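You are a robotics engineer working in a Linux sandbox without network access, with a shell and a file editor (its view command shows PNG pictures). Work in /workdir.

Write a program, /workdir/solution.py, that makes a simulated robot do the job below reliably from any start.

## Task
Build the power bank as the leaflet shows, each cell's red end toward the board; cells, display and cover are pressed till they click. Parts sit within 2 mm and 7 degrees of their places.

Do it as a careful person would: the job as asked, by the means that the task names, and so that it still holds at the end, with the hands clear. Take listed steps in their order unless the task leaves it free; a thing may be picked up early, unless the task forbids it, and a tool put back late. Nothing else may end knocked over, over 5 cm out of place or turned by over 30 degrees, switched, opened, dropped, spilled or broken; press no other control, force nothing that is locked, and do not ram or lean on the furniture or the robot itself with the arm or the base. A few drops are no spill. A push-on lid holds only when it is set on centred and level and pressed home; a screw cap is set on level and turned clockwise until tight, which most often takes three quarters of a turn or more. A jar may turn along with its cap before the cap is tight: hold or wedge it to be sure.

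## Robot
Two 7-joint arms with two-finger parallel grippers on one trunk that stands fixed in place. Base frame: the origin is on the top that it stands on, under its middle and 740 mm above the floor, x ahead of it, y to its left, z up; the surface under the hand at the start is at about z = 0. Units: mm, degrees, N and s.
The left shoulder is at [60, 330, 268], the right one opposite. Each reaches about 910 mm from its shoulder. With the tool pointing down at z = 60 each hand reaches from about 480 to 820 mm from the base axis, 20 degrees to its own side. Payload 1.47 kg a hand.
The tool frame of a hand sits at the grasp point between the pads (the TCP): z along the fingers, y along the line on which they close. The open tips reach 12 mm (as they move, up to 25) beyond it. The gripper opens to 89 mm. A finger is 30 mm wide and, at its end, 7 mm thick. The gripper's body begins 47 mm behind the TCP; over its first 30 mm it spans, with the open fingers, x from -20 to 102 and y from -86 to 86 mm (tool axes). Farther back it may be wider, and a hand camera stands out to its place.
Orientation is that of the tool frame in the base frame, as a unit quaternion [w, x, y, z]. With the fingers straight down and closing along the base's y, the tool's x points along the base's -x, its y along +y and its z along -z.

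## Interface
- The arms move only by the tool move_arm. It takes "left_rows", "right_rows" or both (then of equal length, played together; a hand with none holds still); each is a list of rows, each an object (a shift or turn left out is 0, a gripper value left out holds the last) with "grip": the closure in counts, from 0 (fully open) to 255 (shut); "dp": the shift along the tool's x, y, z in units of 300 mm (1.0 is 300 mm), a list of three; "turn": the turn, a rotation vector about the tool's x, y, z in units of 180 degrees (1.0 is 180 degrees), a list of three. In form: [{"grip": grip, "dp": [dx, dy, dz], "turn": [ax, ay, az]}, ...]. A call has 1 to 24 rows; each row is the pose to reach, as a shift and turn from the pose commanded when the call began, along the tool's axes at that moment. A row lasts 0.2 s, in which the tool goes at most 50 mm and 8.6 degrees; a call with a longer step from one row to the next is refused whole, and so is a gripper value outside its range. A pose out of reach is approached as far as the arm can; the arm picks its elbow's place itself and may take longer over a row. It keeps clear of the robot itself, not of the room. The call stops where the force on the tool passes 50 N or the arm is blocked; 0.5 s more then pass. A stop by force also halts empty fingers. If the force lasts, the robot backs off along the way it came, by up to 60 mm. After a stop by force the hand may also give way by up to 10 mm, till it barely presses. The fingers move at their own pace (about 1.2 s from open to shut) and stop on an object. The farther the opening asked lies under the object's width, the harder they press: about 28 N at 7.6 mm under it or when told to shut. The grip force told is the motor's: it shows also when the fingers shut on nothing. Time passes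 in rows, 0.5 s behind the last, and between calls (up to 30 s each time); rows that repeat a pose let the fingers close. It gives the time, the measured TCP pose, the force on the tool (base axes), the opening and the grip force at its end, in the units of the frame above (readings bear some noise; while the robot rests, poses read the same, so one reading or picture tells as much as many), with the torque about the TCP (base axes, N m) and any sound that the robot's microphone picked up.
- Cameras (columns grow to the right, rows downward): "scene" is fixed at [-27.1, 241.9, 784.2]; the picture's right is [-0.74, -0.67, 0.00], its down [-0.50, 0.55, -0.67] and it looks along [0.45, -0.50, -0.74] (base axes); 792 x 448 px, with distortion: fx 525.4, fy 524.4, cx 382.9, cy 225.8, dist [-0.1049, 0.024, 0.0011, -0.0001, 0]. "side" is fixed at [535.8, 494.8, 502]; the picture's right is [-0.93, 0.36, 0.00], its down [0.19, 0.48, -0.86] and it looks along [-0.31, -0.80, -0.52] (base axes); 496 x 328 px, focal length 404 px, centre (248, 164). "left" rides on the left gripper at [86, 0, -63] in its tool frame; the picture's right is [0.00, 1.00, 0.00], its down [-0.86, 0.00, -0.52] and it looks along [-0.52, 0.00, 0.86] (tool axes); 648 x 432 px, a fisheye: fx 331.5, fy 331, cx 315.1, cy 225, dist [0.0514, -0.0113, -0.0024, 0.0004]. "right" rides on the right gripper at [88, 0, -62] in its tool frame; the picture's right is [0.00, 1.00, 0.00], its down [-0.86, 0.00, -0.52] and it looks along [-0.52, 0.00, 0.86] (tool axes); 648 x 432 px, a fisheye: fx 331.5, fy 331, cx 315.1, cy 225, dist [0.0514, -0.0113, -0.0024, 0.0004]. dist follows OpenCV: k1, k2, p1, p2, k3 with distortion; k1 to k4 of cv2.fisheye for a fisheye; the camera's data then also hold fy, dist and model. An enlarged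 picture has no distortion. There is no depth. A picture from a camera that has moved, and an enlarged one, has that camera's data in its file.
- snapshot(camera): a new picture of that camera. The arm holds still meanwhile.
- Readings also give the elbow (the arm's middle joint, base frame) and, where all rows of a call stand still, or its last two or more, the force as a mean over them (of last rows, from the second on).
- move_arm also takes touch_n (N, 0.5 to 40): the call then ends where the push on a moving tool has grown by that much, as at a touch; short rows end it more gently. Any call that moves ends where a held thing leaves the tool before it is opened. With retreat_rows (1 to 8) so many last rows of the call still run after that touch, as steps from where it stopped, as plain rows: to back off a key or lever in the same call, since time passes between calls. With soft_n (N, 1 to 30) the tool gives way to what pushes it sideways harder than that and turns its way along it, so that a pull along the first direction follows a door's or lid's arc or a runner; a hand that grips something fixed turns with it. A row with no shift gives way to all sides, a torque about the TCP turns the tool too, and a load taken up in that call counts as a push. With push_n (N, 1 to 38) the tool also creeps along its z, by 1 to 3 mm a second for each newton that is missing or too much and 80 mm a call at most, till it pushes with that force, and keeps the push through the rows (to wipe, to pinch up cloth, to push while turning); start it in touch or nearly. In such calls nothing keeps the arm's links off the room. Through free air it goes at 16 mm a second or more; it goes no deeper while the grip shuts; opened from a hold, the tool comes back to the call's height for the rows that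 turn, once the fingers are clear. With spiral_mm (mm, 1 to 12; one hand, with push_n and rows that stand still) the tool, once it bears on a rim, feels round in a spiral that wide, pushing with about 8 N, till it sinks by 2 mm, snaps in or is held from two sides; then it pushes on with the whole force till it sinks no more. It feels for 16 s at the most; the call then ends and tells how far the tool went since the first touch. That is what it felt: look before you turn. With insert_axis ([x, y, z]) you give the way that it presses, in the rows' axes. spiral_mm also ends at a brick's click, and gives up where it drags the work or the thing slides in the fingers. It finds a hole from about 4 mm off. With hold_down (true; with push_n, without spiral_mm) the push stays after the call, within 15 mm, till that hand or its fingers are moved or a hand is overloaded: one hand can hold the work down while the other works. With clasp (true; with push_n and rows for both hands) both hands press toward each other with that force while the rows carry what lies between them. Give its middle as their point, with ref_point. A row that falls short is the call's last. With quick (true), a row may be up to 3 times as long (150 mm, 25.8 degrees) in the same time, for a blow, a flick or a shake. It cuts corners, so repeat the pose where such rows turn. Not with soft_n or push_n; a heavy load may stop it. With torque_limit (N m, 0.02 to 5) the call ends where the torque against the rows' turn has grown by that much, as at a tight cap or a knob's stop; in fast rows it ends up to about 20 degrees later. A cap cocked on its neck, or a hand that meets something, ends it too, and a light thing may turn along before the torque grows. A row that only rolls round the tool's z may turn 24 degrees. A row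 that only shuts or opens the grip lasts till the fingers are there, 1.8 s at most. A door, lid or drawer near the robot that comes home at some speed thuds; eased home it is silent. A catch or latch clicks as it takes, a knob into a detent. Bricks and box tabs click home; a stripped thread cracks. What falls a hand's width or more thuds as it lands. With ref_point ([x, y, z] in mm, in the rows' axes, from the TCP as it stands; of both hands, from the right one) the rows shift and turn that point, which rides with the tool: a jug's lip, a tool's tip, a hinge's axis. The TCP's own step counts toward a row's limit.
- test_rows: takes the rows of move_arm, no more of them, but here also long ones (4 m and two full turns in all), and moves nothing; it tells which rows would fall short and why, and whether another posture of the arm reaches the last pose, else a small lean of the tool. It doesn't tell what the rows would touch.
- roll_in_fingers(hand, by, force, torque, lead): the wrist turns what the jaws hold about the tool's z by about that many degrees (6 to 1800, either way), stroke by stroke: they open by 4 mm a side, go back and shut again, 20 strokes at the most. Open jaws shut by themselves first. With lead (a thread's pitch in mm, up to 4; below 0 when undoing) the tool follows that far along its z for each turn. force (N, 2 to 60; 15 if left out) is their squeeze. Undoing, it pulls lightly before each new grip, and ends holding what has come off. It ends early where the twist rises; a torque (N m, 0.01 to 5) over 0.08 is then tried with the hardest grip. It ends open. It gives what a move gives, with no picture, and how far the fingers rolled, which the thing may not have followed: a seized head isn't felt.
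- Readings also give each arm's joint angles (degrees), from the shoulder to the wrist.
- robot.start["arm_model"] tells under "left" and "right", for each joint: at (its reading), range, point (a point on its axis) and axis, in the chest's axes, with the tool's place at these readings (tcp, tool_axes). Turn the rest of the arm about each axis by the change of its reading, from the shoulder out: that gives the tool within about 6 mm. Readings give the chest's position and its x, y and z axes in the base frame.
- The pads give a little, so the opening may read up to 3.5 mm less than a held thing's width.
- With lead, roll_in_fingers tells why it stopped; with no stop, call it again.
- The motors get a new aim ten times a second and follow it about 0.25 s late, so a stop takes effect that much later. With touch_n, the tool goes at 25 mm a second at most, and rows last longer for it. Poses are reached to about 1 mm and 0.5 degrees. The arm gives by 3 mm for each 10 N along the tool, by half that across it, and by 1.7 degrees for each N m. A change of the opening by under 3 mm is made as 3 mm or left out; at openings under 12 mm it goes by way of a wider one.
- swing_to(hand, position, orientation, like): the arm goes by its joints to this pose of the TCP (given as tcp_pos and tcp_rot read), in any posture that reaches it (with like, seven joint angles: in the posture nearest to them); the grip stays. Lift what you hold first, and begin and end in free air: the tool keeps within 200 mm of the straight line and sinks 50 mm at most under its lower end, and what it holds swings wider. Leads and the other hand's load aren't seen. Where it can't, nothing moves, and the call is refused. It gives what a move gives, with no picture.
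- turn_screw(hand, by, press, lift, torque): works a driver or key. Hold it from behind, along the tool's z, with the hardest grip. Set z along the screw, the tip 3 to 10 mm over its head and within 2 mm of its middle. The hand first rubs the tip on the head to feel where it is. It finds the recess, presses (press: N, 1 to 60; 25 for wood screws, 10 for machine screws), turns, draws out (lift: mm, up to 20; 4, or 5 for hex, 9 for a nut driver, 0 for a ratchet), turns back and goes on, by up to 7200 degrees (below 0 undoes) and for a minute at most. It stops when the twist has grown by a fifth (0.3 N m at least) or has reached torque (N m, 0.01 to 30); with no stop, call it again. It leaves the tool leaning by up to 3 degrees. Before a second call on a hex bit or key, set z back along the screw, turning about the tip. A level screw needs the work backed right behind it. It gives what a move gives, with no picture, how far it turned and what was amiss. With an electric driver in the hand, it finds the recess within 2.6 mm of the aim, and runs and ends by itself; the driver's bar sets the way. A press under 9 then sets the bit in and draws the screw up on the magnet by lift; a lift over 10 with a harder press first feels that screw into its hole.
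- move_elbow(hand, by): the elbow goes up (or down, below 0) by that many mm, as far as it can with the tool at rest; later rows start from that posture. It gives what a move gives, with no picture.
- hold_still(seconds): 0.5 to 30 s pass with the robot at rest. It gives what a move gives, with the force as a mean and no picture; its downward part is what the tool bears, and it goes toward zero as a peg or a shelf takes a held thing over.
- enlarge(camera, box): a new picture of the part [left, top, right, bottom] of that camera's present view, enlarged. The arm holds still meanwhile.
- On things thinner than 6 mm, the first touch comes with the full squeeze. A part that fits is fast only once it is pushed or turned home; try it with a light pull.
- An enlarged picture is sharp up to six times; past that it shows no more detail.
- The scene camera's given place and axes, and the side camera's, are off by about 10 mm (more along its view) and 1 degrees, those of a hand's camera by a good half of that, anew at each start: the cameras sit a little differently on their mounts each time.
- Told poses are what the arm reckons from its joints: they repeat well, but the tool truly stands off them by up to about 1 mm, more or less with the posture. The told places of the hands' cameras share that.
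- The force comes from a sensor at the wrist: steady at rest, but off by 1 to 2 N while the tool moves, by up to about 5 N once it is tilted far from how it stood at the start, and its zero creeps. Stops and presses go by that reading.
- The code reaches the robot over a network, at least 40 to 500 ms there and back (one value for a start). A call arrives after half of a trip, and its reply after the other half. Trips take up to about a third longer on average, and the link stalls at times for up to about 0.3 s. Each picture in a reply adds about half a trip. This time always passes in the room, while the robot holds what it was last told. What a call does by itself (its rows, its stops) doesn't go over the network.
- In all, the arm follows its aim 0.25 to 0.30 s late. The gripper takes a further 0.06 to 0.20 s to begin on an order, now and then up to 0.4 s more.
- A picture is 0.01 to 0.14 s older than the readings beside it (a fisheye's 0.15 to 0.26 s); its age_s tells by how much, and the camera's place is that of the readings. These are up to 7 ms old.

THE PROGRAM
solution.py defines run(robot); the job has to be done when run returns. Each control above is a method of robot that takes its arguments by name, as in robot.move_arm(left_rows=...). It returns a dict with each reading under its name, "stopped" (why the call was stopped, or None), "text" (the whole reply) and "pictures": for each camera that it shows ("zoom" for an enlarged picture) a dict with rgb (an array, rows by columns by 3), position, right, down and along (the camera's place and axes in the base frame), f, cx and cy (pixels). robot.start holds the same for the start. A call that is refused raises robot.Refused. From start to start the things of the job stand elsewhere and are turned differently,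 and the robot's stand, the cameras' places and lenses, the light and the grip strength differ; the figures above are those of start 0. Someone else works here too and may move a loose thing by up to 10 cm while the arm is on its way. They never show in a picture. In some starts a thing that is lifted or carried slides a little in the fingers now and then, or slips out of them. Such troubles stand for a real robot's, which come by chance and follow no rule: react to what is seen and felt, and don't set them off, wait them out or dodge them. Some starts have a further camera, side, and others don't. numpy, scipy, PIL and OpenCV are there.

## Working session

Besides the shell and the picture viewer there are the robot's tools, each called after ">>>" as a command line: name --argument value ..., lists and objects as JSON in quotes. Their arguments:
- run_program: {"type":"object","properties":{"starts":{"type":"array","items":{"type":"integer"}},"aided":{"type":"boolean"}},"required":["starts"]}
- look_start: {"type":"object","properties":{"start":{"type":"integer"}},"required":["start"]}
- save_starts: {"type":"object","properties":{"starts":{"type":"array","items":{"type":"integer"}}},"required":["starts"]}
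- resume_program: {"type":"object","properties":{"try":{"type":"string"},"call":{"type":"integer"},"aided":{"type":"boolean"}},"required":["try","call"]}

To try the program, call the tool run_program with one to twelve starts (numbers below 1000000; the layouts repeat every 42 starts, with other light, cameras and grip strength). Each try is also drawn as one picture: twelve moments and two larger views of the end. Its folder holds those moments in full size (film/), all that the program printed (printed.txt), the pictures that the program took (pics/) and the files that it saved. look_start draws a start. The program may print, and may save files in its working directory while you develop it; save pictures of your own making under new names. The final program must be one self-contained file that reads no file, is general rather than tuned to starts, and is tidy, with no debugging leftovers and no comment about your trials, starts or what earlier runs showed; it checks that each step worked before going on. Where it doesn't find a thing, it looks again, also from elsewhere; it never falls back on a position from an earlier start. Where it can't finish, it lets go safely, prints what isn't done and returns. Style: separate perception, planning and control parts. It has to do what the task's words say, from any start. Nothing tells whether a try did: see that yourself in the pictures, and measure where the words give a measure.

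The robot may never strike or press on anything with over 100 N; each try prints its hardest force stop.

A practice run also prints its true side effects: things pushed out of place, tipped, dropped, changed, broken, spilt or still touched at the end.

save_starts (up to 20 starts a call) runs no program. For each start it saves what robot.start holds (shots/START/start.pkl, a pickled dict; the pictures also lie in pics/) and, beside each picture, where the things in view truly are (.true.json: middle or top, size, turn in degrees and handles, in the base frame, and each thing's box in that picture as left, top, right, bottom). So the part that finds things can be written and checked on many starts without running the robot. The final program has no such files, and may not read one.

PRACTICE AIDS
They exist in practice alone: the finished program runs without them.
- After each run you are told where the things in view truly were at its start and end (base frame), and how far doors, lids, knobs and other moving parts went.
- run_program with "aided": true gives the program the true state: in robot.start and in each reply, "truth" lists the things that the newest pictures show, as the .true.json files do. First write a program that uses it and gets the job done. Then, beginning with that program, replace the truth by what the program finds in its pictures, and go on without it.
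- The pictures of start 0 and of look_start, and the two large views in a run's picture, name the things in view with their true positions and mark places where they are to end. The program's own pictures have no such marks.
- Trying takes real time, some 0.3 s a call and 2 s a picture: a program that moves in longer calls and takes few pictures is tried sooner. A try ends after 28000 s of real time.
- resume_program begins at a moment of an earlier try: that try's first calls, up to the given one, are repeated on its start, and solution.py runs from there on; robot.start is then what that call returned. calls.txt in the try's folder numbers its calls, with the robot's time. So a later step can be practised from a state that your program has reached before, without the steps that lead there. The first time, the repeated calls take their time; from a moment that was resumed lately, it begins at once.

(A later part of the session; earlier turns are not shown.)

```bash
cd /workdir && grep -n "calibrate\|!!" runs/024_start8/log.txt | cut -c1-170 | head -24; n=$(grep -n "!! cover" runs/024_start4/log.txt | cut -d: -f1); sed -n "$((n-14)),$((n+22))p" runs/024_start4/log.txt | cut -c1-190 | grep -v hold_still;  n=$(grep -n "!! display" runs/024_start1/log.txt | cut -d: -f1); sed -n "$((n-26)),$((n+32))p" runs/024_start1/log.txt | cut -c1-190| grep -v hold_still
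```

```text
12:  fit p4 calibrate case span 16 q 0.96 n 579 (274.2 -180.6 15.3 | -1.4 -0.9 60.6) d [ 2.3  9.6  1.7  0.3  1.7 -0.2]
15:  fit p5 calibrate case span 16 q 0.96 n 739 (271.9 -173.9 12.4 | -1.9 -1.4 60.7) d [ 6.9 15.  -1.3 -0.2  1.2 -0.1]
18:  fit p6 calibrate case span 16 q 0.66 n 483 (269.0 -180.2 10.0 | -1.9 -2.2 60.3) d [-0.1 14.5 -3.3 -0.2  0.4 -0.5]
21:  fit p7 calibrate case span 16 q 0.97 n 739 (267.9 -183.3 12.5 | -1.3 -1.2 60.7) d [-3.3 14.  -0.7  0.4  1.4 -0.1]
24:  fit p8 calibrate case span 16 q 0.68 n 643 (281.4 -186.4 12.9 | -0.5 -2.1 60.1) d [ 0.6  0.6 -0.9  1.2  0.5 -0.7]
29:  fit p9 calibrate case span 16 q 0.97 n 698 (285.2 -185.5 12.3 | -1.7 -0.6 60.7) d [ 3.2 -2.2 -1.7  0.   2.  -0.1]
32:  fit p10 calibrate case span 16 q 0.97 n 593 (278.5 -173.3 13.3 | -2.2 -1.4 61.0) d [10.6  9.6 -0.7 -0.5  1.2  0.3]
35:  fit p11 calibrate case span 16 q 0.97 n 616 (283.5 -175.0 11.9 | -1.9 -1.1 60.7) d [11.5  4.4 -2.2 -0.2  1.5 -0.1]
36:calibrated 8 [-7.92, -3.94, 10.31, 0.31, 0.25, -0.12] (276.8 -181.2 2.1 | -1.6 -1.2 60.8) residual 2.90
37:!! board: the views of the case disagree
48:  fit p14 calibrate case span 16 q 0.96 n 739 (271.7 -173.9 12.3 | -1.9 -1.4 60.7) d [ 7.  15.  -1.2 -0.2  1.2 -0.1]
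51:  fit p15 calibrate case span 16 q 0.96 n 506 (271.2 -187.1 12.9 | -0.9 -0.7 60.9) d [-4.8  9.  -0.2  0.8  1.9  0.1]
54:  fit p16 calibrate case span 16 q 0.97 n 739 (268.0 -183.4 12.4 | -1.3 -1.2 60.7) d [-3.1 13.6 -0.7  0.4  1.4 -0.1]
57:  fit p17 calibrate case span 16 q 0.87 n 643 (281.7 -186.6 13.6 | -1.7 -0.3 60.8) d [ 0.8  0.1 -0.1 -0.   2.3  0. ]
62:  fit p18 calibrate case span 16 q 0.97 n 698 (285.0 -185.4 12.1 | -1.7 -0.6 60.6) d [ 3.4 -2.2 -1.7  0.   2.  -0.1]
65:  fit p19 calibrate case span 16 q 0.97 n 616 (283.7 -175.1 11.7 | -1.9 -1.1 60.7) d [11.8  4.  -2.4 -0.3  1.6 -0.1]
68:  fit p20 calibrate case span 16 q 0.98 n 611 (277.7 -170.8 10.8 | -2.0 -1.6 61.0) d [12.5 11.3 -3.1 -0.3  1.1  0.2]
69:calibrated 7 [-7.36, -3.56, 10.45, 0.39, 0.08, -0.95] (276.8 -181.3 2.1 | -1.6 -1.0 61.6) residual 0.56
491:!! The power bank is built.
> fetch cover
> plan cover(405.6 -131.6 2.5 | 0.0 0.0 -93.7)
< plan 0.4s cost 0 open 58.0 swing True (405.6 -131.6 29.0 | -180.0 0.0 -93.7)
  #222 move_arm 21 {}  [335.9 -49.8 100. ] w 88.7 F [-0.2 -1.5  0.4]   [-10  -4  56 143   5  40  -4] 
  #223 swing_to 0 {}  [335.1 -49.7 100. ] w 88.7 F [-0.1 -0.4  0. ]   [ 17  -3  28 143   2  39  -1] [ 30.  -3.  15. 143.   1.  39.  -1.]
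  #224 move_arm 1 {} grip 89 [335.1 -49.7 100. ] w 58.0 F [-0.1 -0.6  0. ]    
  #225 move_arm 20 {}  [ 406.1 -131.7   84.2] w 58.0 F [ 0.  -0.5  0. ]   [  8   1  22 143   0  36 124] 
  fit p66 refit cover span 3 q 0.77 n 358 (405.4 -129.8 3.3 | -0.0 -0.0 -93.3) d [-1.8 -0.3  0.8 -0.  -0.   0.3]
  fit p66 refit cover span 3 q 0.85 n 358 (405.5 -129.4 3.2 | -0.0 -0.2 -93.3) d [-2.1 -0.3  0.7 -0.  -0.2  0.3]
> plan cover(405.5 -129.4 3.2 | -0.0 -0.2 -93.3)
< plan 0.2s cost 0 open 58.0 swing False (405.5 -129.3 29.8 | 180.0 -0.2 -93.3)
  #228 move_arm 4 {}  [ 405.3 -129.2   51.4] w 58.0 F [ 0.5 -0.7 -0.2]    
  #229 move_arm 9 {'touch_n': 4.0}  [ 405.9 -130.2   38.5] w 58.0 F [-0.2 -0.9  1.2]  stopped in row 7 (right hand): the force on the tool changed [  9   9  20 144  -7  28 129] 
!! cover: the fingers met something on the way to the cover
  #230 move_arm 3 {}  [ 405.1 -129.8   72.7] w 58.0 F [-0.3 -1.  -0.2]    
> review
  #231 move_arm 1 {} grip 0 [ 405.3 -129.7   73.2] w 88.7 F [-0.3 -0.8 -0.2]    
  #232 move_arm 3 {}  [ 401.8 -142.3  109.8] w 88.7 F [-0.2 -0.5  0.1]    
  fit p67 refit cover span 3 q 0.15 n 358 (406.7 -134.5 4.9 | 0.0 0.0 -93.7) d [ 5.   1.5  1.6  0.   0.  -0.4]
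  fit p67 refit cover span 3 q 0.12 n 358 (406.0 -131.5 2.1 | 0.1 0.1 -93.6) d [ 2.1  0.7 -1.1  0.1  0.4 -0.3]
  fit p67 refit cover span 12 q 0.08 n 358 (398.6 -143.0 3.1 | -0.0 0.0 -78.0) d [13.9 -6.1 -0.2 -0.   0.  15.3]
  fit p67 refit cover span 12 q 0.12 n 358 (397.9 -142.7 -0.7 | -4.9 2.6 -78.0) d [13.6 -6.8 -4.  -5.2  2.2 15.4]
> sweep
  snapshot p68 (402.0 -141.9 109.8 | 179.9 0.1 -109.5)
  fit p69 scan cover span 8 q 1.00 n 358 (380.0 -146.3 3.0 | -0.0 -0.0 -93.7) d [-0.7  2.5  1.5 -0.  -0.   2. ]
< sweep 0.5s leaflet 0.66 (590.5 -137.4 0.0 | 0.0 0.0 -93.7)
< review 1.1s 
> fetch cover
> plan cover(380.0 -146.3 3.0 | -0.0 -0.0 -93.7)
< plan 0.2s cost 0 open 58.0 swing False (380.0 -146.2 29.5 | 180.0 -0.0 -93.7)
  #237 move_arm 1 {} grip 89 [ 402.  -142.   109.8] w 58.0 F [ 0.  -0.3  0.1]    
  #238 move_arm 3 {}  [ 380.5 -145.8   84.4] w 58.0 F [ 0.2 -0.4 -0.3]    
  fit p70 refit cover span 3 q 1.00 n 358 (379.9 -146.3 3.1 | -0.0 -0.0 -93.7) d [ 0.1 -0.1  0.  -0.  -0.  -0. ]
  fit p71 refit case span 3 q 0.81 n 432 (314.9 -123.7 3.2 | -0.2 -0.1 -93.6) d [-0.5  0.1 -0.   0.  -0.1  0.1]
  #87 move_arm 2 {}  [207.5 -49.9  50.7] w 24.0 F [-0.3 -0.1  0.3]    
  fit p36 refit_held display span 0 q 0.82 n 212 (207.8 -49.4 21.3 | 0.2 -1.2 -24.0) d [-0.4  0.2 -0.4 -0.2  0.2  0.1]
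  fit p36 refit_held display span 2 q 0.82 n 212 (207.8 -49.4 21.3 | 0.2 -1.2 -24.0) d [-0.5  0.2 -0.5 -0.2  0.2  0.1]
  fit p37 refit case span 3 q 0.96 n 470 (268.3 -76.6 1.7 | 0.5 -1.4 -24.4) d [ 0.2  0.1 -0.2 -0.   0.  -0. ]
  #91 move_arm 2 {}  [208.  -50.2  46.4] w 24.0 F [ 0.6 -0.4  0.3]    
  #92 move_arm 3 {'touch_n': 4.0}  [208.1 -50.4  42.6] w 24.0 F [ 0.1 -0.3  0.3]    
  #93 move_arm 1 {} grip 173 [208.1 -50.4  42.5] w 28.8 F [ 0.1 -0.4  0.4]    
  #94 move_arm 4 {}  [205.4 -50.3  86.8] w 28.8 F [ 0.2 -0.7 -0.1]    
  fit p38 refit display span 3 q 0.96 n 183 (209.0 -49.9 13.5 | -0.0 -0.0 -23.7) d [ 0.8 -0.1  0.2 -0.  -0.   0.3]
  fit p39 refit case span 3 q 0.95 n 582 (268.4 -76.6 2.0 | 0.4 -1.5 -24.4) d [ 0.  -0.   0.2 -0.1 -0.1 -0. ]
  fit p39 refit case span 3 q 0.95 n 582 (268.3 -76.6 2.0 | 0.1 -1.5 -24.4) d [ 0.  -0.   0.3 -0.5 -0.2 -0. ]
rests_on display [ 0.8 -0.1  1.3 -0.4  1.5  0.3] True
< place 0.7s 
rests_on display [ 0.8 -0.1  1.3 -0.4  1.5  0.3] True
> press_home display(209.0 -49.9 13.5 | -0.0 -0.0 -23.7)
  #98 move_arm 1 {} grip 255 [205.2 -50.2  87.1] w 0.0 F [ 0.3 -0.5  0.2]    
  #99 move_arm 2 {}  [207.6 -49.4  57.4] w 0.0 F [ 0.3 -0.3  0.5]    
  #100 move_arm 2 {}  [208.  -49.3  48.9] w 0.0 F [ 0.3 -0.3  0.4]    
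  #101 move_arm 9 {'touch_n': 14}  [208.7 -49.1  46.4] w 0.0 F [ 0.  -0.9  3.5]  stopped in row 7 (right hand): the force on the tool changed [-13 -34  84 156  53  41  49] 
  #102 move_arm 1 {}  [206.7 -50.6  47.7] w 0.0 F [ 0.5 -0.4  0.9]    
  #103 move_arm 10 {'touch_n': 22}  [208.6 -48.7  46.5] w 0.0 F [ 0.7 -0.7  4.4]  stopped in row 8 (right hand): the force on the tool changed [-13 -33  84 156  53  41  49] 
  #104 move_arm 1 {}  [205.5 -50.9  47.7] w 0.0 F [ 0.2 -0.2  0.3]    
  #105 move_arm 12 {'touch_n': 30}  [207.8 -48.6  46.4] w 0.0 F [0.8 0.  4. ]  stopped in row 9 (right hand): the force on the tool changed [-13 -33  84 156  53  41  49] 
  #106 move_arm 4 {}  [206.1 -51.1  79.6] w 0.0 F [ 0.3 -0.3  0.4]    
!! display: the display did not click
> review
  #107 move_arm 1 {} grip 0 [205.9 -51.1  79.2] w 88.4 F [ 0.3 -0.4  0.4]    
  #108 move_arm 3 {}  [221.  -50.6 109.5] w 88.4 F [ 0.3 -0.3  0.4]    
  fit p40 refit case span 3 q 0.98 n 539 (269.1 -75.5 2.3 | 0.4 -1.5 -24.9) d [ 0.2  1.3  0.3 -0.   0.  -0.5]
  fit p41 refit display span 3 q 0.79 n 169 (208.6 -49.2 13.9 | -0.0 -0.0 -24.5) d [-0.6  0.5  0.4 -0.  -0.  -0.8]
  fit p41 refit display span 3 q 1.00 n 169 (209.2 -49.4 14.3 | 0.1 -4.0 -24.3) d [-0.   0.6  0.8  0.1 -4.  -0.6]
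< review 0.5s 
rests_on display [ 0.5 -1.4  1.8 -0.2 -2.5  0.2] True
> press_home display(209.2 -49.4 14.3 | 0.1 -4.0 -24.3)
  #112 move_arm 1 {} grip 255 [220.9 -50.7 109.1] w 0.0 F [ 0.2 -0.2  0.5]    
  #113 move_arm 4 {}  [208.9 -48.   57.8] w 0.0 F [ 0.2 -0.3  0.4]    
  #114 move_arm 2 {}  [208.8 -47.8  48.9] w 0.0 F [ 0.1 -0.2  0.5]    
  #115 move_arm 9 {'touch_n': 14}  [210.1 -47.   46.4] w 0.0 F [ 0.1 -0.9  3.5]  stopped in row 7 (right hand): the force on the tool changed [-13 -32  84 156  52  40  50] 
  #116 move_arm 1 {}  [207.5 -49.3  47.7] w 0.0 F [ 0.1 -0.3  0.4]    
  #117 move_arm 10 {'touch_n': 22}  [209.1 -47.1  44.8] w 0.0 F [-0.5 -0.8  4. ] snap stopped in row 9 (right hand): the force on the tool changed [-14 -31  85 156  52  39  50] 
  #118 move_arm 4 {}  [208.2 -49.6  80.5] w 0.0 F [ 0.2 -0.1  0.5]    
< press_home 0.4s 
> fetch cell
> plan cell(313.8 -167.1 12.4 | 0.0 -0.0 179.9)
< plan 0.2s cost 0 open 29.4 swing False (313.8 -167.1 32.9 | 180.0 0.0 -0.1)
  #119 move_arm 1 {} grip 171 [208.1 -49.6  80.2] w 28.8 F [ 0.3 -0.1  0.5]    
  #120 move_arm 6 {}  [ 313.9 -167.7   88.1] w 28.8 F [ 0.1 -0.3  0.5]    
  fit p42 refit cell span 3 q 0.89 n 171 (313.6 -167.5 11.8 | 0.0 0.0 -180.0) d [ 0.2  0.3 -0.6  0.   0.   0.1]
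  fit p42 refit cell span 3 q 0.99 n 171 (314.2 -167.5 12.7 | 0.0 0.7 180.0) d [-0.4  0.4  0.3  0.   0.7  0. ]
  fit p43 refit cover span 3 q 0.91 n 232 (323.7 -218.9 1.3 | 0.0 -0.0 -0.2) d [-0.  -0.7 -1.   0.  -0.  -0.3]
  fit p43 refit cover span 3 q 0.97 n 232 (323.5 -218.5 2.2 | 3.9 -0.7 0.0) d [-0.1 -0.3 -0.2  0.6  0.2 -0.1]
> plan cell(314.2 -167.5 12.7 | 0.0 0.7 180.0)
< plan 0.2s cost 0 open 29.4 swing False (313.9 -167.5 33.2 | 180.0 -0.7 -0.0)
  #124 move_arm 4 {}  [ 313.4 -167.1   55.2] w 28.8 F [0.4 0.1 0.5]    
  #125 move_arm 9 {'touch_n': 4.0}  [ 314.3 -167.9   32.4] w 28.8 F [ 0.2 -0.3  0.6]   [-26 -13  65 163  27  24  14] 
```

```bash
cd /workdir && wc -l src/*.py dev.py && cat src/j_task.py
```

```text
   121 src/a_head.py
   334 src/b_parts.py
   258 src/d_fit.py
    98 src/e_find.py
    64 src/f_arm.py
   288 src/g_plan.py
   190 src/h_grips.py
   217 src/i_hand.py
   441 src/j_task.py
    66 dev.py
  2077 total


# ======================================================================== task

class Scout:
    """Finds the things with the hand camera and keeps track of where they lie."""
    SHAPES = (CASE, COVER, CELL, BOARD, DISPLAY)
    SMALL = (BOARD, DISPLAY)
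    VANTAGES = ((45, 340, 300, 0), (25, 340, 320, 45), (0, 340, 300, 0), (50, 380, 320, 35),
                (0, 340, 320, 40), (70, 330, 280, 0), (-15, 280, 280, 0))

    def __init__(self, pilot):
        self.pilot, self.hand, self.planner = pilot, pilot.hand, pilot.planner
        self.ground, self.leaflet_score = Ground(), 0.0
        self.loose = []      # the things on the bench, the case among them
        self.built = []      # the parts in the case: each shape with its place there
        self.reviews = []    # the tool poses from which troubles were looked into

    # ---- what is known

    def known(self, shape):
        return [thing for thing in self.loose if thing.shape is shape]

    @property
    def case(self):
        if not self.known(CASE):
            raise Trouble('the case is out of sight')
        return self.known(CASE)[0]

    def things(self, without=None):
        """All that lies on the bench; without the case, also without what is in it."""
        loose = [thing for thing in self.loose if thing is not without]
        return (*loose, *(Thing(shape, case.pose @ place) for case in loose if case.shape is CASE
                          for shape, place in self.built))

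    def lacking(self, shape):
        """How many things of a shape are still to be found."""
        needed = [CASE, *(part for part, _ in STEPS[len(self.built):])].count(shape)
        return max(0, needed - len(self.known(shape)) - (self.pilot.load.shape is shape))

    def doubles(self, shape, place, but=None):
        """Whether another thing of this shape is already known to lie there."""
        return any(thing.shape is shape and distance(thing.pose, place) < 12 for thing in self.things(but))

    def looks(self, shape):
        """A shape as it looks by now."""
        return Case(self.built) if shape is CASE else shape

    # ---- looking from where the hand is

    def close_up(self, shape, place, margin, subject=None):
        """An enlarged picture of a thing that knows what else may hide it."""
        view = self.hand.zoom(apply(place, shape.outline()), margin)
        if view is not None:
            others = list(self.things(subject))
            if self.pilot.held not in (None, subject):
                others.append(self.pilot.carried)
            view.blockers += [(thing.pose, *box) for thing in others for box in thing.shape.solids()]
        return view

    def refit(self, thing):
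        """Measure a thing anew. Gives None if too little of it is in view; forgets it if it is gone."""
        view, looks = self.close_up(thing.shape, thing.pose, 14, thing), self.looks(thing.shape)
        if view is None or len(visible_edges(view, looks, thing.pose)[0]) < 50:
            return None
        fit = fit_lying(view, looks, thing.pose, 3, 3)
        if not fit.good() or self.doubles(thing.shape, fit.pose, thing):
            self.loose.remove(thing)
            return False
        thing.pose = fit.pose
        return True

    def confirm(self, thing, unseen_too=False):
        """Measure a thing anew and make sure that it is still about where it was."""
        there = self.refit(thing)
        if not (unseen_too if there is None else there):
            raise Trouble(f'the {thing.shape.name} is not seen where it was', thing)

    def refit_held(self):
        """Measure how the held part sits in the fingers; tells whether that could be made out."""
        self.hand.settle()
        self.pilot.check_hold()
        held, guess = self.pilot.held, self.pilot.carried.pose
        fit = fit_held(self.close_up(held.shape, guess, 10, held), held.shape, guess, int(abs(held.place[1, 1]) > 0.7))
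        if fit.good(0.5):
            held.place = inverse(self.hand.pose) @ fit.pose
        return fit.good(0.5)

    def vacant(self, points, shape, anywhere):
        """Which points may belong to a thing not yet found; 'anywhere' lets it lie on other things."""
        room = self.planner.room
        things = [thing for thing in self.things() if thing.shape is shape or not anywhere]
        gaps = [thing.gap(np.c_[points[:, :2], np.full(len(points), thing.middle[2])]) for thing in things]
        if room.leaflet:
            gaps.append(room.leaflet.gap(points) + 8)
        bench = box_distance(points, np.eye(4), (*BENCH[0], -99), (*BENCH[1], 99))
        return np.min([10 - bench, room.base_gap(points) + 5, *gaps], axis=0) > 2

    def scan(self, tint_map, shapes, anywhere):
        """Seek the lacking things in a view by their colours, and check each find in a close-up."""
        for shape in filter(self.lacking, shapes):
            def allowed(points):
                return self.vacant(points, shape, anywhere)

            for guess, _ in tint_map.propose(shape, allowed, self.lacking(shape) + 2):
                if self.lacking(shape) and allowed(guess[None, :3, 3])[0]:
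                    close = self.close_up(shape, guess, 18)
                    fit = fit_lying(close, self.looks(shape), guess, 8, 12 * 30 / max(30, shape.high[0]))
                    if (fit.good() and not self.doubles(shape, fit.pose)
                            and (shape is not CELL or red_end_first(close, fit.pose))):
                        self.loose.append(Thing(shape, fit.pose))

    def sweep(self, shapes, anywhere=False, spots=()):
        """Seek the lacking things from where the hand is; the small ones also round some spots and each other."""
        view = self.hand.snapshot()
        tint_map = TintMap(view)
        self.ground.add(tint_map)
        self.scan(tint_map, shapes, anywhere)
        if self.leaflet_score < 0.5:
            for place, score in tint_map.propose(LEAFLET, lambda points: points[:, 0] > 400, 1):
                if score > max(self.leaflet_score, 0.28):
                    self.planner.room.leaflet, self.leaflet_score = Thing(LEAFLET, place), score
        small = [shape for shape in shapes if shape in self.SMALL]
        for spot in [*spots, *(thing.middle for thing in self.loose if thing.shape in self.SMALL)]:
            if any(map(self.lacking, small)) and view.inside(view.project(spot), 30):
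                self.scan(TintMap(self.hand.zoom([spot], 105)), small, anywhere)

    # ---- looking from elsewhere

    def find(self, shapes, leaflet_score=0.0):
        """Go from vantage to vantage until all things of these shapes are found; gives the new finds."""
        before = list(self.loose)
        tiles = [(x, y, 5) for x in range(90, 600, 160) for y in range(-400, 180, 160)]
        for thorough, spot in itertools.product((False, True), self.VANTAGES):
            if not any(map(self.lacking, shapes)) and (thorough or self.leaflet_score >= leaflet_score):
                break
            if self.pilot.go_to_any([vantage(self.planner, *spot)], self.things()):
                self.sweep(shapes, thorough, tiles * thorough)
        missing = [shape.name for shape in shapes if self.lacking(shape)]
        if missing:
            raise Trouble('not found: ' + ', '.join(missing), weight=5)
        return [thing for thing in self.loose if thing not in before]

    def review(self, point):
        """Look at what lies round a point, from a side not yet tried, and seek there what is lacking."""
        if not self.pilot.held:
            self.pilot.open_to(OPEN, self.things())
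        point = np.r_[point[:2], 10]
        tools = [tool for tool in looks_at(self.planner, self.hand.mount, self.pilot.load, point, 190)
                 if not any(near(tool, old, 25) for old in self.reviews)]
        if self.pilot.go_to_any(sorted(tools[:9], key=lambda tool: angle_between(tool, self.hand.pose)),
                                self.things()):
            self.reviews.append(self.hand.pose)
            if any(map(self.lacking, self.SHAPES)):
                self.sweep(self.SHAPES, True, [point])
            if False in [self.refit(thing) for thing in list(self.loose) if thing.gap(point) < 50]:
                self.sweep(self.SHAPES, True, [point])

    def calibrate(self):
        """Learn how the camera sits on the hand, from views of the case from many sides."""
        case, sightings = self.case, []
        for tool in most_varied(looks_at(self.planner, self.hand.mount, self.pilot.load, case.middle, 195), 8):
            if self.pilot.go_to_any([tool], self.things()):
                view = self.close_up(CASE, case.pose, 20, case)
                fit = locate(view, CASE, case.pose, 16, 4, (9, 9, 9, 3, 3, 9))
                if fit.good():
                    sightings.append((view, fit.pose))
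        if len(sightings) >= 5:
            case.pose, residual = calibrate(self.hand.camera, sightings)
            if residual < 2.5:
                self.ground, self.leaflet_score, self.loose = Ground(), 0.0, [case]
                return
        self.hand.camera.error[:] = 0
        self.loose.clear()
        raise Trouble('the views of the case disagree', weight=3)


class Builder:
    """Takes the leaflet's steps. Each pass does what the known state asks for, so troubles only cost a pass."""
    PLAIN_GRIP = 22.0    # a part that has no grip this plain is first laid somewhere else
    PATIENCE = 14        # troubles that one step may meet
    CARRY = 22.0         # how far over its place a part is lifted or brought
    LEANS = (0, 10, 20, 30)

    def __init__(self, robot):
        self.hand, self.spare = Hand(robot, 'right'), Hand(robot, 'left')
        arm, self.spare_arm = Arm(robot.start, 'right'), Arm(robot.start, 'left')
        self.planner = Planner(arm, Room(arm.shoulder, self.spare_arm.shoulder))
        self.pilot = Pilot(self.hand, self.planner)
        self.scout = Scout(self.pilot)
        self.calibrated, self.checked_case = False, None
        self.failed_grips, self.clicks, self.silent_presses = [], 0, 0

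    def build(self):
        """Tells whether all steps were done."""
        park(self.spare, self.spare_arm)
        scout, troubles, last = self.scout, 0, None
        while len(scout.built) < len(STEPS) and troubles <= self.PATIENCE:
            try:
                if last is not None:
                    self.recover(last)
                    last = None
                if self.advance(*self.step):
                    troubles, self.failed_grips, scout.reviews = 0, [], []
            except Trouble as trouble:
                troubles, last = troubles + trouble.weight, trouble
                print(f'{self.step[0].name}: {trouble}')
        return len(scout.built) == len(STEPS)

    @property
    def step(self):
        """The next part's shape and its seat in the case; the display's seat follows the board."""
        shape, seat = STEPS[len(self.scout.built)]
        if shape is DISPLAY:
            board = self.scout.built[0][1]
            seat = flat_pose(*board[:2, 3], Case.BOARD_SEAT[2, 3], yaw_of(board)) @ Board.DISPLAY_SEAT
        return shape, seat

    def advance(self, shape, seat):
        """Do the next thing toward a step; tells whether the step is done."""
        scout = self.scout
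        if not self.calibrated:
            scout.find([CASE])
            scout.calibrate()
            self.calibrated = True
            scout.find(scout.SHAPES, 0.45)
        for thing in scout.find([CASE] if self.pilot.held else scout.SHAPES):
            scout.review(thing.middle)
        if self.pilot.held:
            if self.pilot.held.shape is shape:
                self.place(shape, seat)
            else:
                self.put_aside()
            return False
        for part in scout.known(shape):
            if self.rests_on(part, seat) and self.silent_presses < 2:
                self.press_home(part, seat)
                return True
        if shape is COVER and not scout.reviews:
            scout.review(scout.case.middle)
        self.make_case_workable()
        self.fetch(shape, seat)
        return False

    def recover(self, trouble):
        """Come clear of whatever the hand is near, and look into the trouble."""
        point = trouble.thing.middle if trouble.thing else self.hand.pose[:3, 3]
        low = self.hand.pose[2, 3] < 120
        if self.hand.pose[2, 3] < 65:
            self.pilot.back_off(self.CARRY if self.pilot.held else 35)
        if self.calibrated and (trouble.thing or low):
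            self.scout.review(point)

    def finish(self):
        """Lay down what is still held and take the hand away."""
        try:
            if self.pilot.held:
                self.put_aside()
            self.pilot.go_to_any([raised(self.planner.hub, 100), self.planner.hub], self.scout.things())
        except Trouble as trouble:
            print(trouble)

    # ---- taking

    def plan(self, thing, releases, limit, hovering=False):
        tool = self.hand.pose
        grips = [grip for grip in all_grips(thing, tool, limit) if (not hovering or near(grip.hover, tool, 25))
                 and not any(near(grip.tool, failed, 5) for failed in self.failed_grips)]
        return plan_transfer(self.planner, self.pilot.here, thing, grips, self.scout.things(thing), releases, hovering)

    def take(self, thing, releases, limit=np.inf):
        """Take a thing by a grip that suits one of releases(load); tells whether there was such a grip."""
        pilot, scout = self.pilot, self.scout
        for _ in range(3):
            plan = self.plan(thing, releases, limit)
            if plan is None:
                return False
            pilot.begin(plan.begin, scout.things())
            pilot.open_to(plan.grip.opening, scout.things())
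            pilot.make(Move(plan.grip.hover, pilot.load, scout.things(), free=True))
            scout.confirm(thing)
            for other in list(scout.loose):
                if other is not thing and other.gap(apply(plan.grip.tool, (0, 0, 20))) < plan.grip.opening / 2 + 25:
                    scout.confirm(other, unseen_too=True)
            plan = self.plan(thing, releases, limit, hovering=True)
            if plan:
                break
        else:
            raise Trouble(f'no grip of the {thing.shape.name} bears a closer look', thing)
        self.failed_grips.append(plan.grip.tool)
        pilot.close_on(thing, plan.grip)
        self.failed_grips.pop()
        scout.loose.remove(thing)
        pilot.back_off(self.CARRY)
        return True

    def fetch(self, shape, seat):
        """Take a part for its seat, first of all one that lies on the case; an awkward one is laid in the open."""
        case = self.scout.case
        parts = sorted(self.scout.known(shape), key=lambda part: distance(part.pose, case.pose @ seat))
        parts = [part for part in parts if lies_on(part, case)] or parts
        self.clicks, self.silent_presses = self.hand.clicks, 0
        for limit in (self.PLAIN_GRIP, np.inf):
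            for part in parts:
                if self.take(part, lambda load: self.seat_releases(load, seat, part), limit):
                    return
            for part in parts:
                if self.shift(part, self.spare_places(part)):
                    return
        self.failed_grips.clear()
        raise Trouble(f'there is no way to take the {shape.name}', parts[0] if parts else None, 3)

    # ---- laying things elsewhere

    def spare_places(self, thing):
        return free_places(self.planner, thing, self.scout.things(thing), self.scout.ground)

    def shift(self, thing, places):
        """Lay a thing at one of the places; tells whether there was a way to take it."""
        if not self.take(thing, lambda load: [place @ inverse(load.place) for place in places]):
            return False
        self.lay_down(places)
        return True

    def put_aside(self):
        self.lay_down(self.spare_places(self.pilot.carried))

    def lay_down(self, places):
        pilot, scout = self.pilot, self.scout
        scout.refit_held()
        if not pilot.go_to_any([raised(place @ inverse(pilot.held.place), 30) for place in places[:24]],
                               scout.things()):
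            raise Trouble(f'there is no place for the {pilot.held.shape.name}')
        pilot.feel_to(raised(self.hand.pose, -34), 4.0)
        scout.loose.append(pilot.let_go())
        scout.confirm(scout.loose[-1])

    def make_case_workable(self):
        """Lay the case elsewhere if the hand has no room to work at it."""
        case = self.scout.case
        if self.checked_case is None or distance(self.checked_case, case.pose) > 10:
            if not any(workable(self.planner, case.pose, lean) for lean in (0, self.LEANS[-1])):
                places = (place for place in self.spare_places(case)[:60] if workable(self.planner, place, 0))
                self.shift(case, list(itertools.islice(places, 6)))
            self.checked_case = self.scout.case.pose

    # ---- building in

    def seat_releases(self, load, seat, part=None):
        return seat_releases(self.planner, load, self.scout.case.pose @ seat, self.scout.things(part))

    def place(self, shape, seat):
        """Bring the held part over its seat, line it up by sight, lower it and let go."""
        pilot, scout = self.pilot, self.scout
        if not any(self.lower(shape, seat) for _ in range(3)):
            self.begin_anew(f'the {shape.name} does not go down into its seat')
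        part = pilot.let_go()
        part.pose = scout.case.pose @ raised(seat, shape.proud)
        scout.loose.append(part)
        scout.confirm(part)
        if shape is not COVER:
            scout.confirm(scout.case)
        if not self.rests_on(part, seat):
            raise Trouble(f'the {shape.name} lies askew', part)

    def lower(self, shape, seat):
        """One attempt to lower the held part onto its seat; tells whether it got there."""
        pilot, scout = self.pilot, self.scout
        # The cover would hide the case, so it stops beside it for the look.
        asides = np.outer((72, -72) if shape is COVER else (0,), scout.case.pose[:3, 1])
        stops = [raised(shifted(tool, aside), self.CARRY) for tool in self.seat_releases(pilot.held, seat)
                 for aside in asides]
        if not pilot.go_to_any(stops, scout.things()):
            self.begin_anew(f'there is no way to the seat of the {shape.name}')
        self.look_at_held()
        scout.confirm(scout.case)
        pilot.make(Move(raised(self.release(seat), 8), pilot.held, scout.things(), free=shape is COVER))
        self.look_at_held()
        if shape is not COVER:
            scout.confirm(scout.case)
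        release = self.release(seat)
        pilot.slide(raised(release, 4), 3.0)
        return pilot.feel_to(raised(release, -0.3), 4.0, 1.5) < 2.8

    def begin_anew(self, reason):
        """Lay the held part aside, so that it can be taken in a better way."""
        self.put_aside()
        raise Trouble(reason, self.scout.case)

    def look_at_held(self):
        if not self.scout.refit_held():
            self.begin_anew(f'the {self.pilot.held.shape.name} does not sit in the fingers as it should')

    def release(self, seat):
        releases = self.seat_releases(self.pilot.held, seat)
        if not releases:
            self.begin_anew('the fingers have no room at the seat')
        return min(releases, key=lambda tool: angle_between(tool, self.hand.pose))

    def rests_on(self, part, seat):
        off = difference(self.scout.case.pose @ seat, part.pose)
        off[2] -= np.clip(off[2], 0, part.shape.proud)
        return np.all(np.abs(off) <= part.shape.play)

    def press_home(self, part, seat):
        """Press a resting part with the shut finger tips until it clicks, and count it as built in."""
        scout, shape = self.scout, part.shape
        found_home = self.silent_presses and difference(scout.case.pose @ seat, part.pose)[2] < shape.proud / 3
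        if shape.presses and not found_home:
            self.press(Thing(shape, scout.case.pose @ raised(seat, shape.proud)))
            if self.hand.clicks == self.clicks:
                self.silent_presses += 1
                raise Trouble(f'the {shape.name} did not click', part)
        self.clicks, self.silent_presses = self.hand.clicks, 0
        scout.loose.remove(part)
        scout.built.append((shape, inverse(scout.case.pose) @ part.pose if shape is BOARD else seat))

    def press(self, part):
        """Press straight down on a part, harder each time, until there is a click."""
        pilot, hand, shape = self.pilot, self.hand, part.shape
        hand.set_width(0)
        if not any(pilot.go_to_any([raised(tool, 12) for tool in press_poses(part, hand.pose, lean)],
                                   self.scout.things()) for lean in self.LEANS):
            raise Trouble(f'there is no way to press the {shape.name}', part, 3)
        touching = raised(hand.pose, -12)
        for force in shape.presses:
            pilot.slide(raised(touching, 3), 5.0)
            pilot.feel_to(raised(touching, -3 - shape.proud - 0.35 * force), force, 1.5)
            if hand.clicks > self.clicks:
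                break
        pilot.slide(raised(touching, 35), 10.0)


def run(robot):
    builder = Builder(robot)
    try:
        done = builder.build()
    finally:
        builder.finish()
    left = [shape.name for shape, _ in STEPS[len(builder.scout.built):]]
    print('The power bank is built.' if done else 'Not built in: ' + ', '.join(left))
```

```bash
cd /workdir && cat src/i_hand.py
```

```text
# ======================================================================== control

class Trouble(Exception):
    """Something didn't go as planned; the step begins again with a fresh look, at the thing if one is named."""

    def __init__(self, message, thing=None, weight=1):
        super().__init__(message)
        self.thing, self.weight = thing, weight


class Hand:
    """One hand with its camera: its last readings, its moves and its pictures."""

    def __init__(self, robot, side):
        self.robot, self.side = robot, side
        self.camera, self.clicks, self.settled = Camera(), 0, True
        self._read(robot.start)
        self.lens = View(robot.snapshot(camera=side)['pictures'][side], self.camera)
        self.mount = inverse(self.pose) @ self.lens.told

    def _read(self, reply):
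        w, x, y, z = reply[self.side + '_tcp_rot']
        self.pose = pose(reply[self.side + '_tcp_pos'], Rotation.from_quat((x, y, z, w)).as_matrix())
        self.angles = np.array(reply[self.side + '_joint angles'], float)
        self.force = np.array(reply[self.side + '_wrist_force'], float)
        self.width, self.stopped = reply[self.side + '_width'], reply['stopped']
        self.clicks += any(word in str(reply.get('heard')) for word in ('snap', 'click'))

    def _call(self, control, **arguments):
        self.settled = False
        try:
            self._read(control(**arguments))
        except self.robot.Refused as refusal:
            raise Trouble(f'the robot refused a move: {refusal}') from None

    def _rows(self, rows, **options):
        self._call(self.robot.move_arm, **{self.side + '_rows': rows}, **options)

    def run(self, path, **options):
        """Go along tool poses that begin at the present one; tells whether nothing stopped the hand."""
        for first in range(1, len(path), 24):
            goals = path[first:first + 24]
            steps = [difference(self.pose, goal) for goal in goals]
            self._rows([{'dp': (step[:3] / 300).tolist(), 'turn': (step[3:] / 180).tolist()} for step in steps],
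                       **options)
            if self.stopped or distance(self.pose, goals[-1]) > 8 or angle_between(self.pose, goals[-1]) > 4:
                return False
        return True

    def set_width(self, width):
        self._rows([{'grip': int(np.clip(round(255 * (1 - width / OPEN)), 0, 255))}])

    def swing(self, tool, angles):
        x, y, z, w = Rotation.from_matrix(tool[:3, :3]).as_quat().tolist()
        self._call(self.robot.swing_to, hand=self.side, position=tool[:3, 3].tolist(),
                   orientation=[w, x, y, z], like=angles.tolist())

    def settle(self):
        if not self.settled:
            self._call(self.robot.hold_still, seconds=0.5)
            self.settled = True

    def _view(self, picture):
        view, half, tip = View(picture, self.camera), self.width / 2, tip_reach(self.width)
        for sign in (-1, 1):
            for inner, outer, low, high in ((1.2, 13, -40, tip + 1), (1.2, 36, -60, tip - 30)):
                ys = sorted((sign * (half + inner), sign * (half + outer)))
                view.blockers.append((self.pose, (-16.5, ys[0], low), (16.5, ys[1], high)))
        view.blockers.append((self.pose, (-21, -60, -120), (21, 60, -44)))
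        return view

    def snapshot(self):
        self.settle()
        return self._view(self.robot.snapshot(camera=self.side)['pictures'][self.side])

    def zoom(self, points, margin=6.0):
        """An enlarged picture round some points, which has 'margin' mm to spare; None if they're out of view."""
        self.settle()
        eye = nudged(self.pose @ self.mount, self.camera.error)
        pixels = self.lens.project(points, eye)
        spare = margin * self.lens.focal[0] / np.linalg.norm(np.mean(points, axis=0) - eye[:3, 3])
        low, high = np.maximum(pixels.min(axis=0) - spare, 0), np.minimum(pixels.max(axis=0) + spare, self.lens.size)
        if np.any(high - low < 8):
            return None
        size = np.minimum(max(108, *(high - low)), self.lens.size)
        corner = np.clip((low + high - size) / 2, 0, self.lens.size - size)
        box = np.r_[corner, corner + size].tolist()
        return self._view(self.robot.enlarge(camera=self.side, box=box)['pictures']['zoom'])


def park(hand, arm):
    """Raise the hand that isn't needed and swing it out to its own side."""
    begin = course_of(hand.pose)
    away = begin[:2] - arm.shoulder[:2]
    bearing, goal = np.degrees(np.arctan2(away[1], away[0])), 25.0
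    courses = [begin, np.r_[begin[:2] - 40 * unit(away), max(begin[2], 380), begin[3:]]]
    for share in (0.33, 0.67, 1):
        turn = share * (goal - bearing)
        radius = (1 - share) * (np.linalg.norm(away) - 40) + share * 330
        place = arm.shoulder + rot('z', bearing + turn) @ (radius, 0, 0)
        courses.append(np.r_[place[:2], 400, begin[3] + turn, 0, 0])
    return hand.run(path_through(courses))


class Pilot:
    """Moves the working hand along planned ways and knows what it holds."""
    PIECE = 10     # rows after which the arm's posture is checked
    SLACK = 5.0    # how much of the planner's margins may be used up on the way

    def __init__(self, hand, planner):
        self.hand, self.planner = hand, planner
        self.held = None

    @property
    def load(self):
        return self.held or Load(self.hand.width)

    @property
    def carried(self):
        return Thing(self.held.shape, self.hand.pose @ self.held.place)

    @property
    def here(self):
        return Beginning(self.hand.angles, self.hand.pose)

    def make(self, move):
        """Make a move piece by piece, and plan anew if the arm takes a posture from which the rest isn't clear."""
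        hand, planner, path = self.hand, self.planner, None
        for _ in range(40):
            if path is None or not planner.first_clear(hand.angles, [path], move.load, move.things, self.SLACK):
                found = (planner.path_for(hand.angles, hand.pose, move)
                         or planner.path_for(hand.angles, hand.pose, move, self.SLACK))
                if found is None:
                    break
                path = found[0]
            self.follow(path[:self.PIECE + 1])
            path = path[self.PIECE:]
            if len(path) < 2:
                return
        raise Trouble('there is no clear way')

    def follow(self, path):
        arrived = self.hand.run(path)
        self.check_hold()
        if not arrived:
            raise Trouble(self.hand.stopped or 'the arm fell short')

    def slide(self, goal, stride):
        self.follow(straight_path(self.hand.pose, goal, stride))

    def begin(self, begin, things):
        if begin.swing:
            self.make(Move(begin.tool, self.load, things, free=True))
            self.hand.swing(begin.tool, begin.angles)
            self.check_hold()

    def go_to_any(self, goals, things):
        """Go through free air to the first of these tool poses that can be reached; tells whether one could."""
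        choices = [[Move(goal, self.load, things, free=True)] for goal in goals]
        found = self.planner.first_possible(self.here, choices)
        if found:
            self.begin(found[0], things)
            self.make(choices[found[1]][0])
        return found is not None

    def open_to(self, width, things):
        """Move the empty fingers; where they have no room for that, over the middle of the bench."""
        if abs(self.hand.width - width) > 1.5:
            if self.planner.hand_margins(self.hand.pose, Load(width), things)[0].min() < -1:
                self.make(Move(self.planner.hub, self.load, things, free=True))
            self.hand.set_width(width)

    def feel_to(self, goal, force, stride=2.0):
        """Go straight toward a pose until something is touched; tells how many mm are left."""
        self.hand.run(straight_path(self.hand.pose, goal, stride), touch_n=force)
        self.check_hold()
        return distance(self.hand.pose, goal) if self.hand.stopped else 0.0

    def back_off(self, length=45.0):
        """Draw the hand back: along the fingers if it is empty, straight up if it holds something."""
        tool = self.hand.pose
        self.slide(raised(tool, length) if self.held else nudged(tool, (0, 0, -length, 0, 0, 0)), 12.0)

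    def holds(self, width):
        return -3.5 < self.hand.width - width < 2.0

    def close_on(self, thing, grip):
        """From near the hover pose: go down round the thing and shut the fingers on it."""
        hand, approach = self.hand, [nudged(grip.tool, (0, 0, -back, 0, 0, 0)) for back in (37, 22)]
        if abs(hand.width - grip.opening) > 1.5:
            hand.set_width(grip.opening)
        self.follow(path_through(courses_through(hand.pose, *approach), 12.0))
        if self.feel_to(grip.tool, 4.0, 2.5) > 2.5:
            raise Trouble(f'the fingers met something on the way to the {thing.shape.name}', thing)
        reached = hand.pose
        hand.set_width(grip.hold.width - 9)
        if not self.holds(grip.hold.width):
            shut = hand.width
            hand.set_width(grip.opening)
            raise Trouble(f'the fingers shut at {shut:.0f} mm, not on the {thing.shape.name}', thing)
        short = difference(reached, grip.tool)[:3] * (1, 0, 1)
        self.held = Load(grip.hold.width, thing.shape, shifted(grip.place, short))

    def check_hold(self):
        if self.held and not self.holds(self.held.width):
            lost, self.held = self.carried, None
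            raise Trouble(f'the {lost.shape.name} slipped out of the fingers', lost)

    def let_go(self):
        """Open the fingers a little and draw them back; gives the thing as it was left."""
        thing = self.carried
        self.hand.set_width(release_width(self.held.width))
        self.held = None
        self.back_off()
        return thing
```

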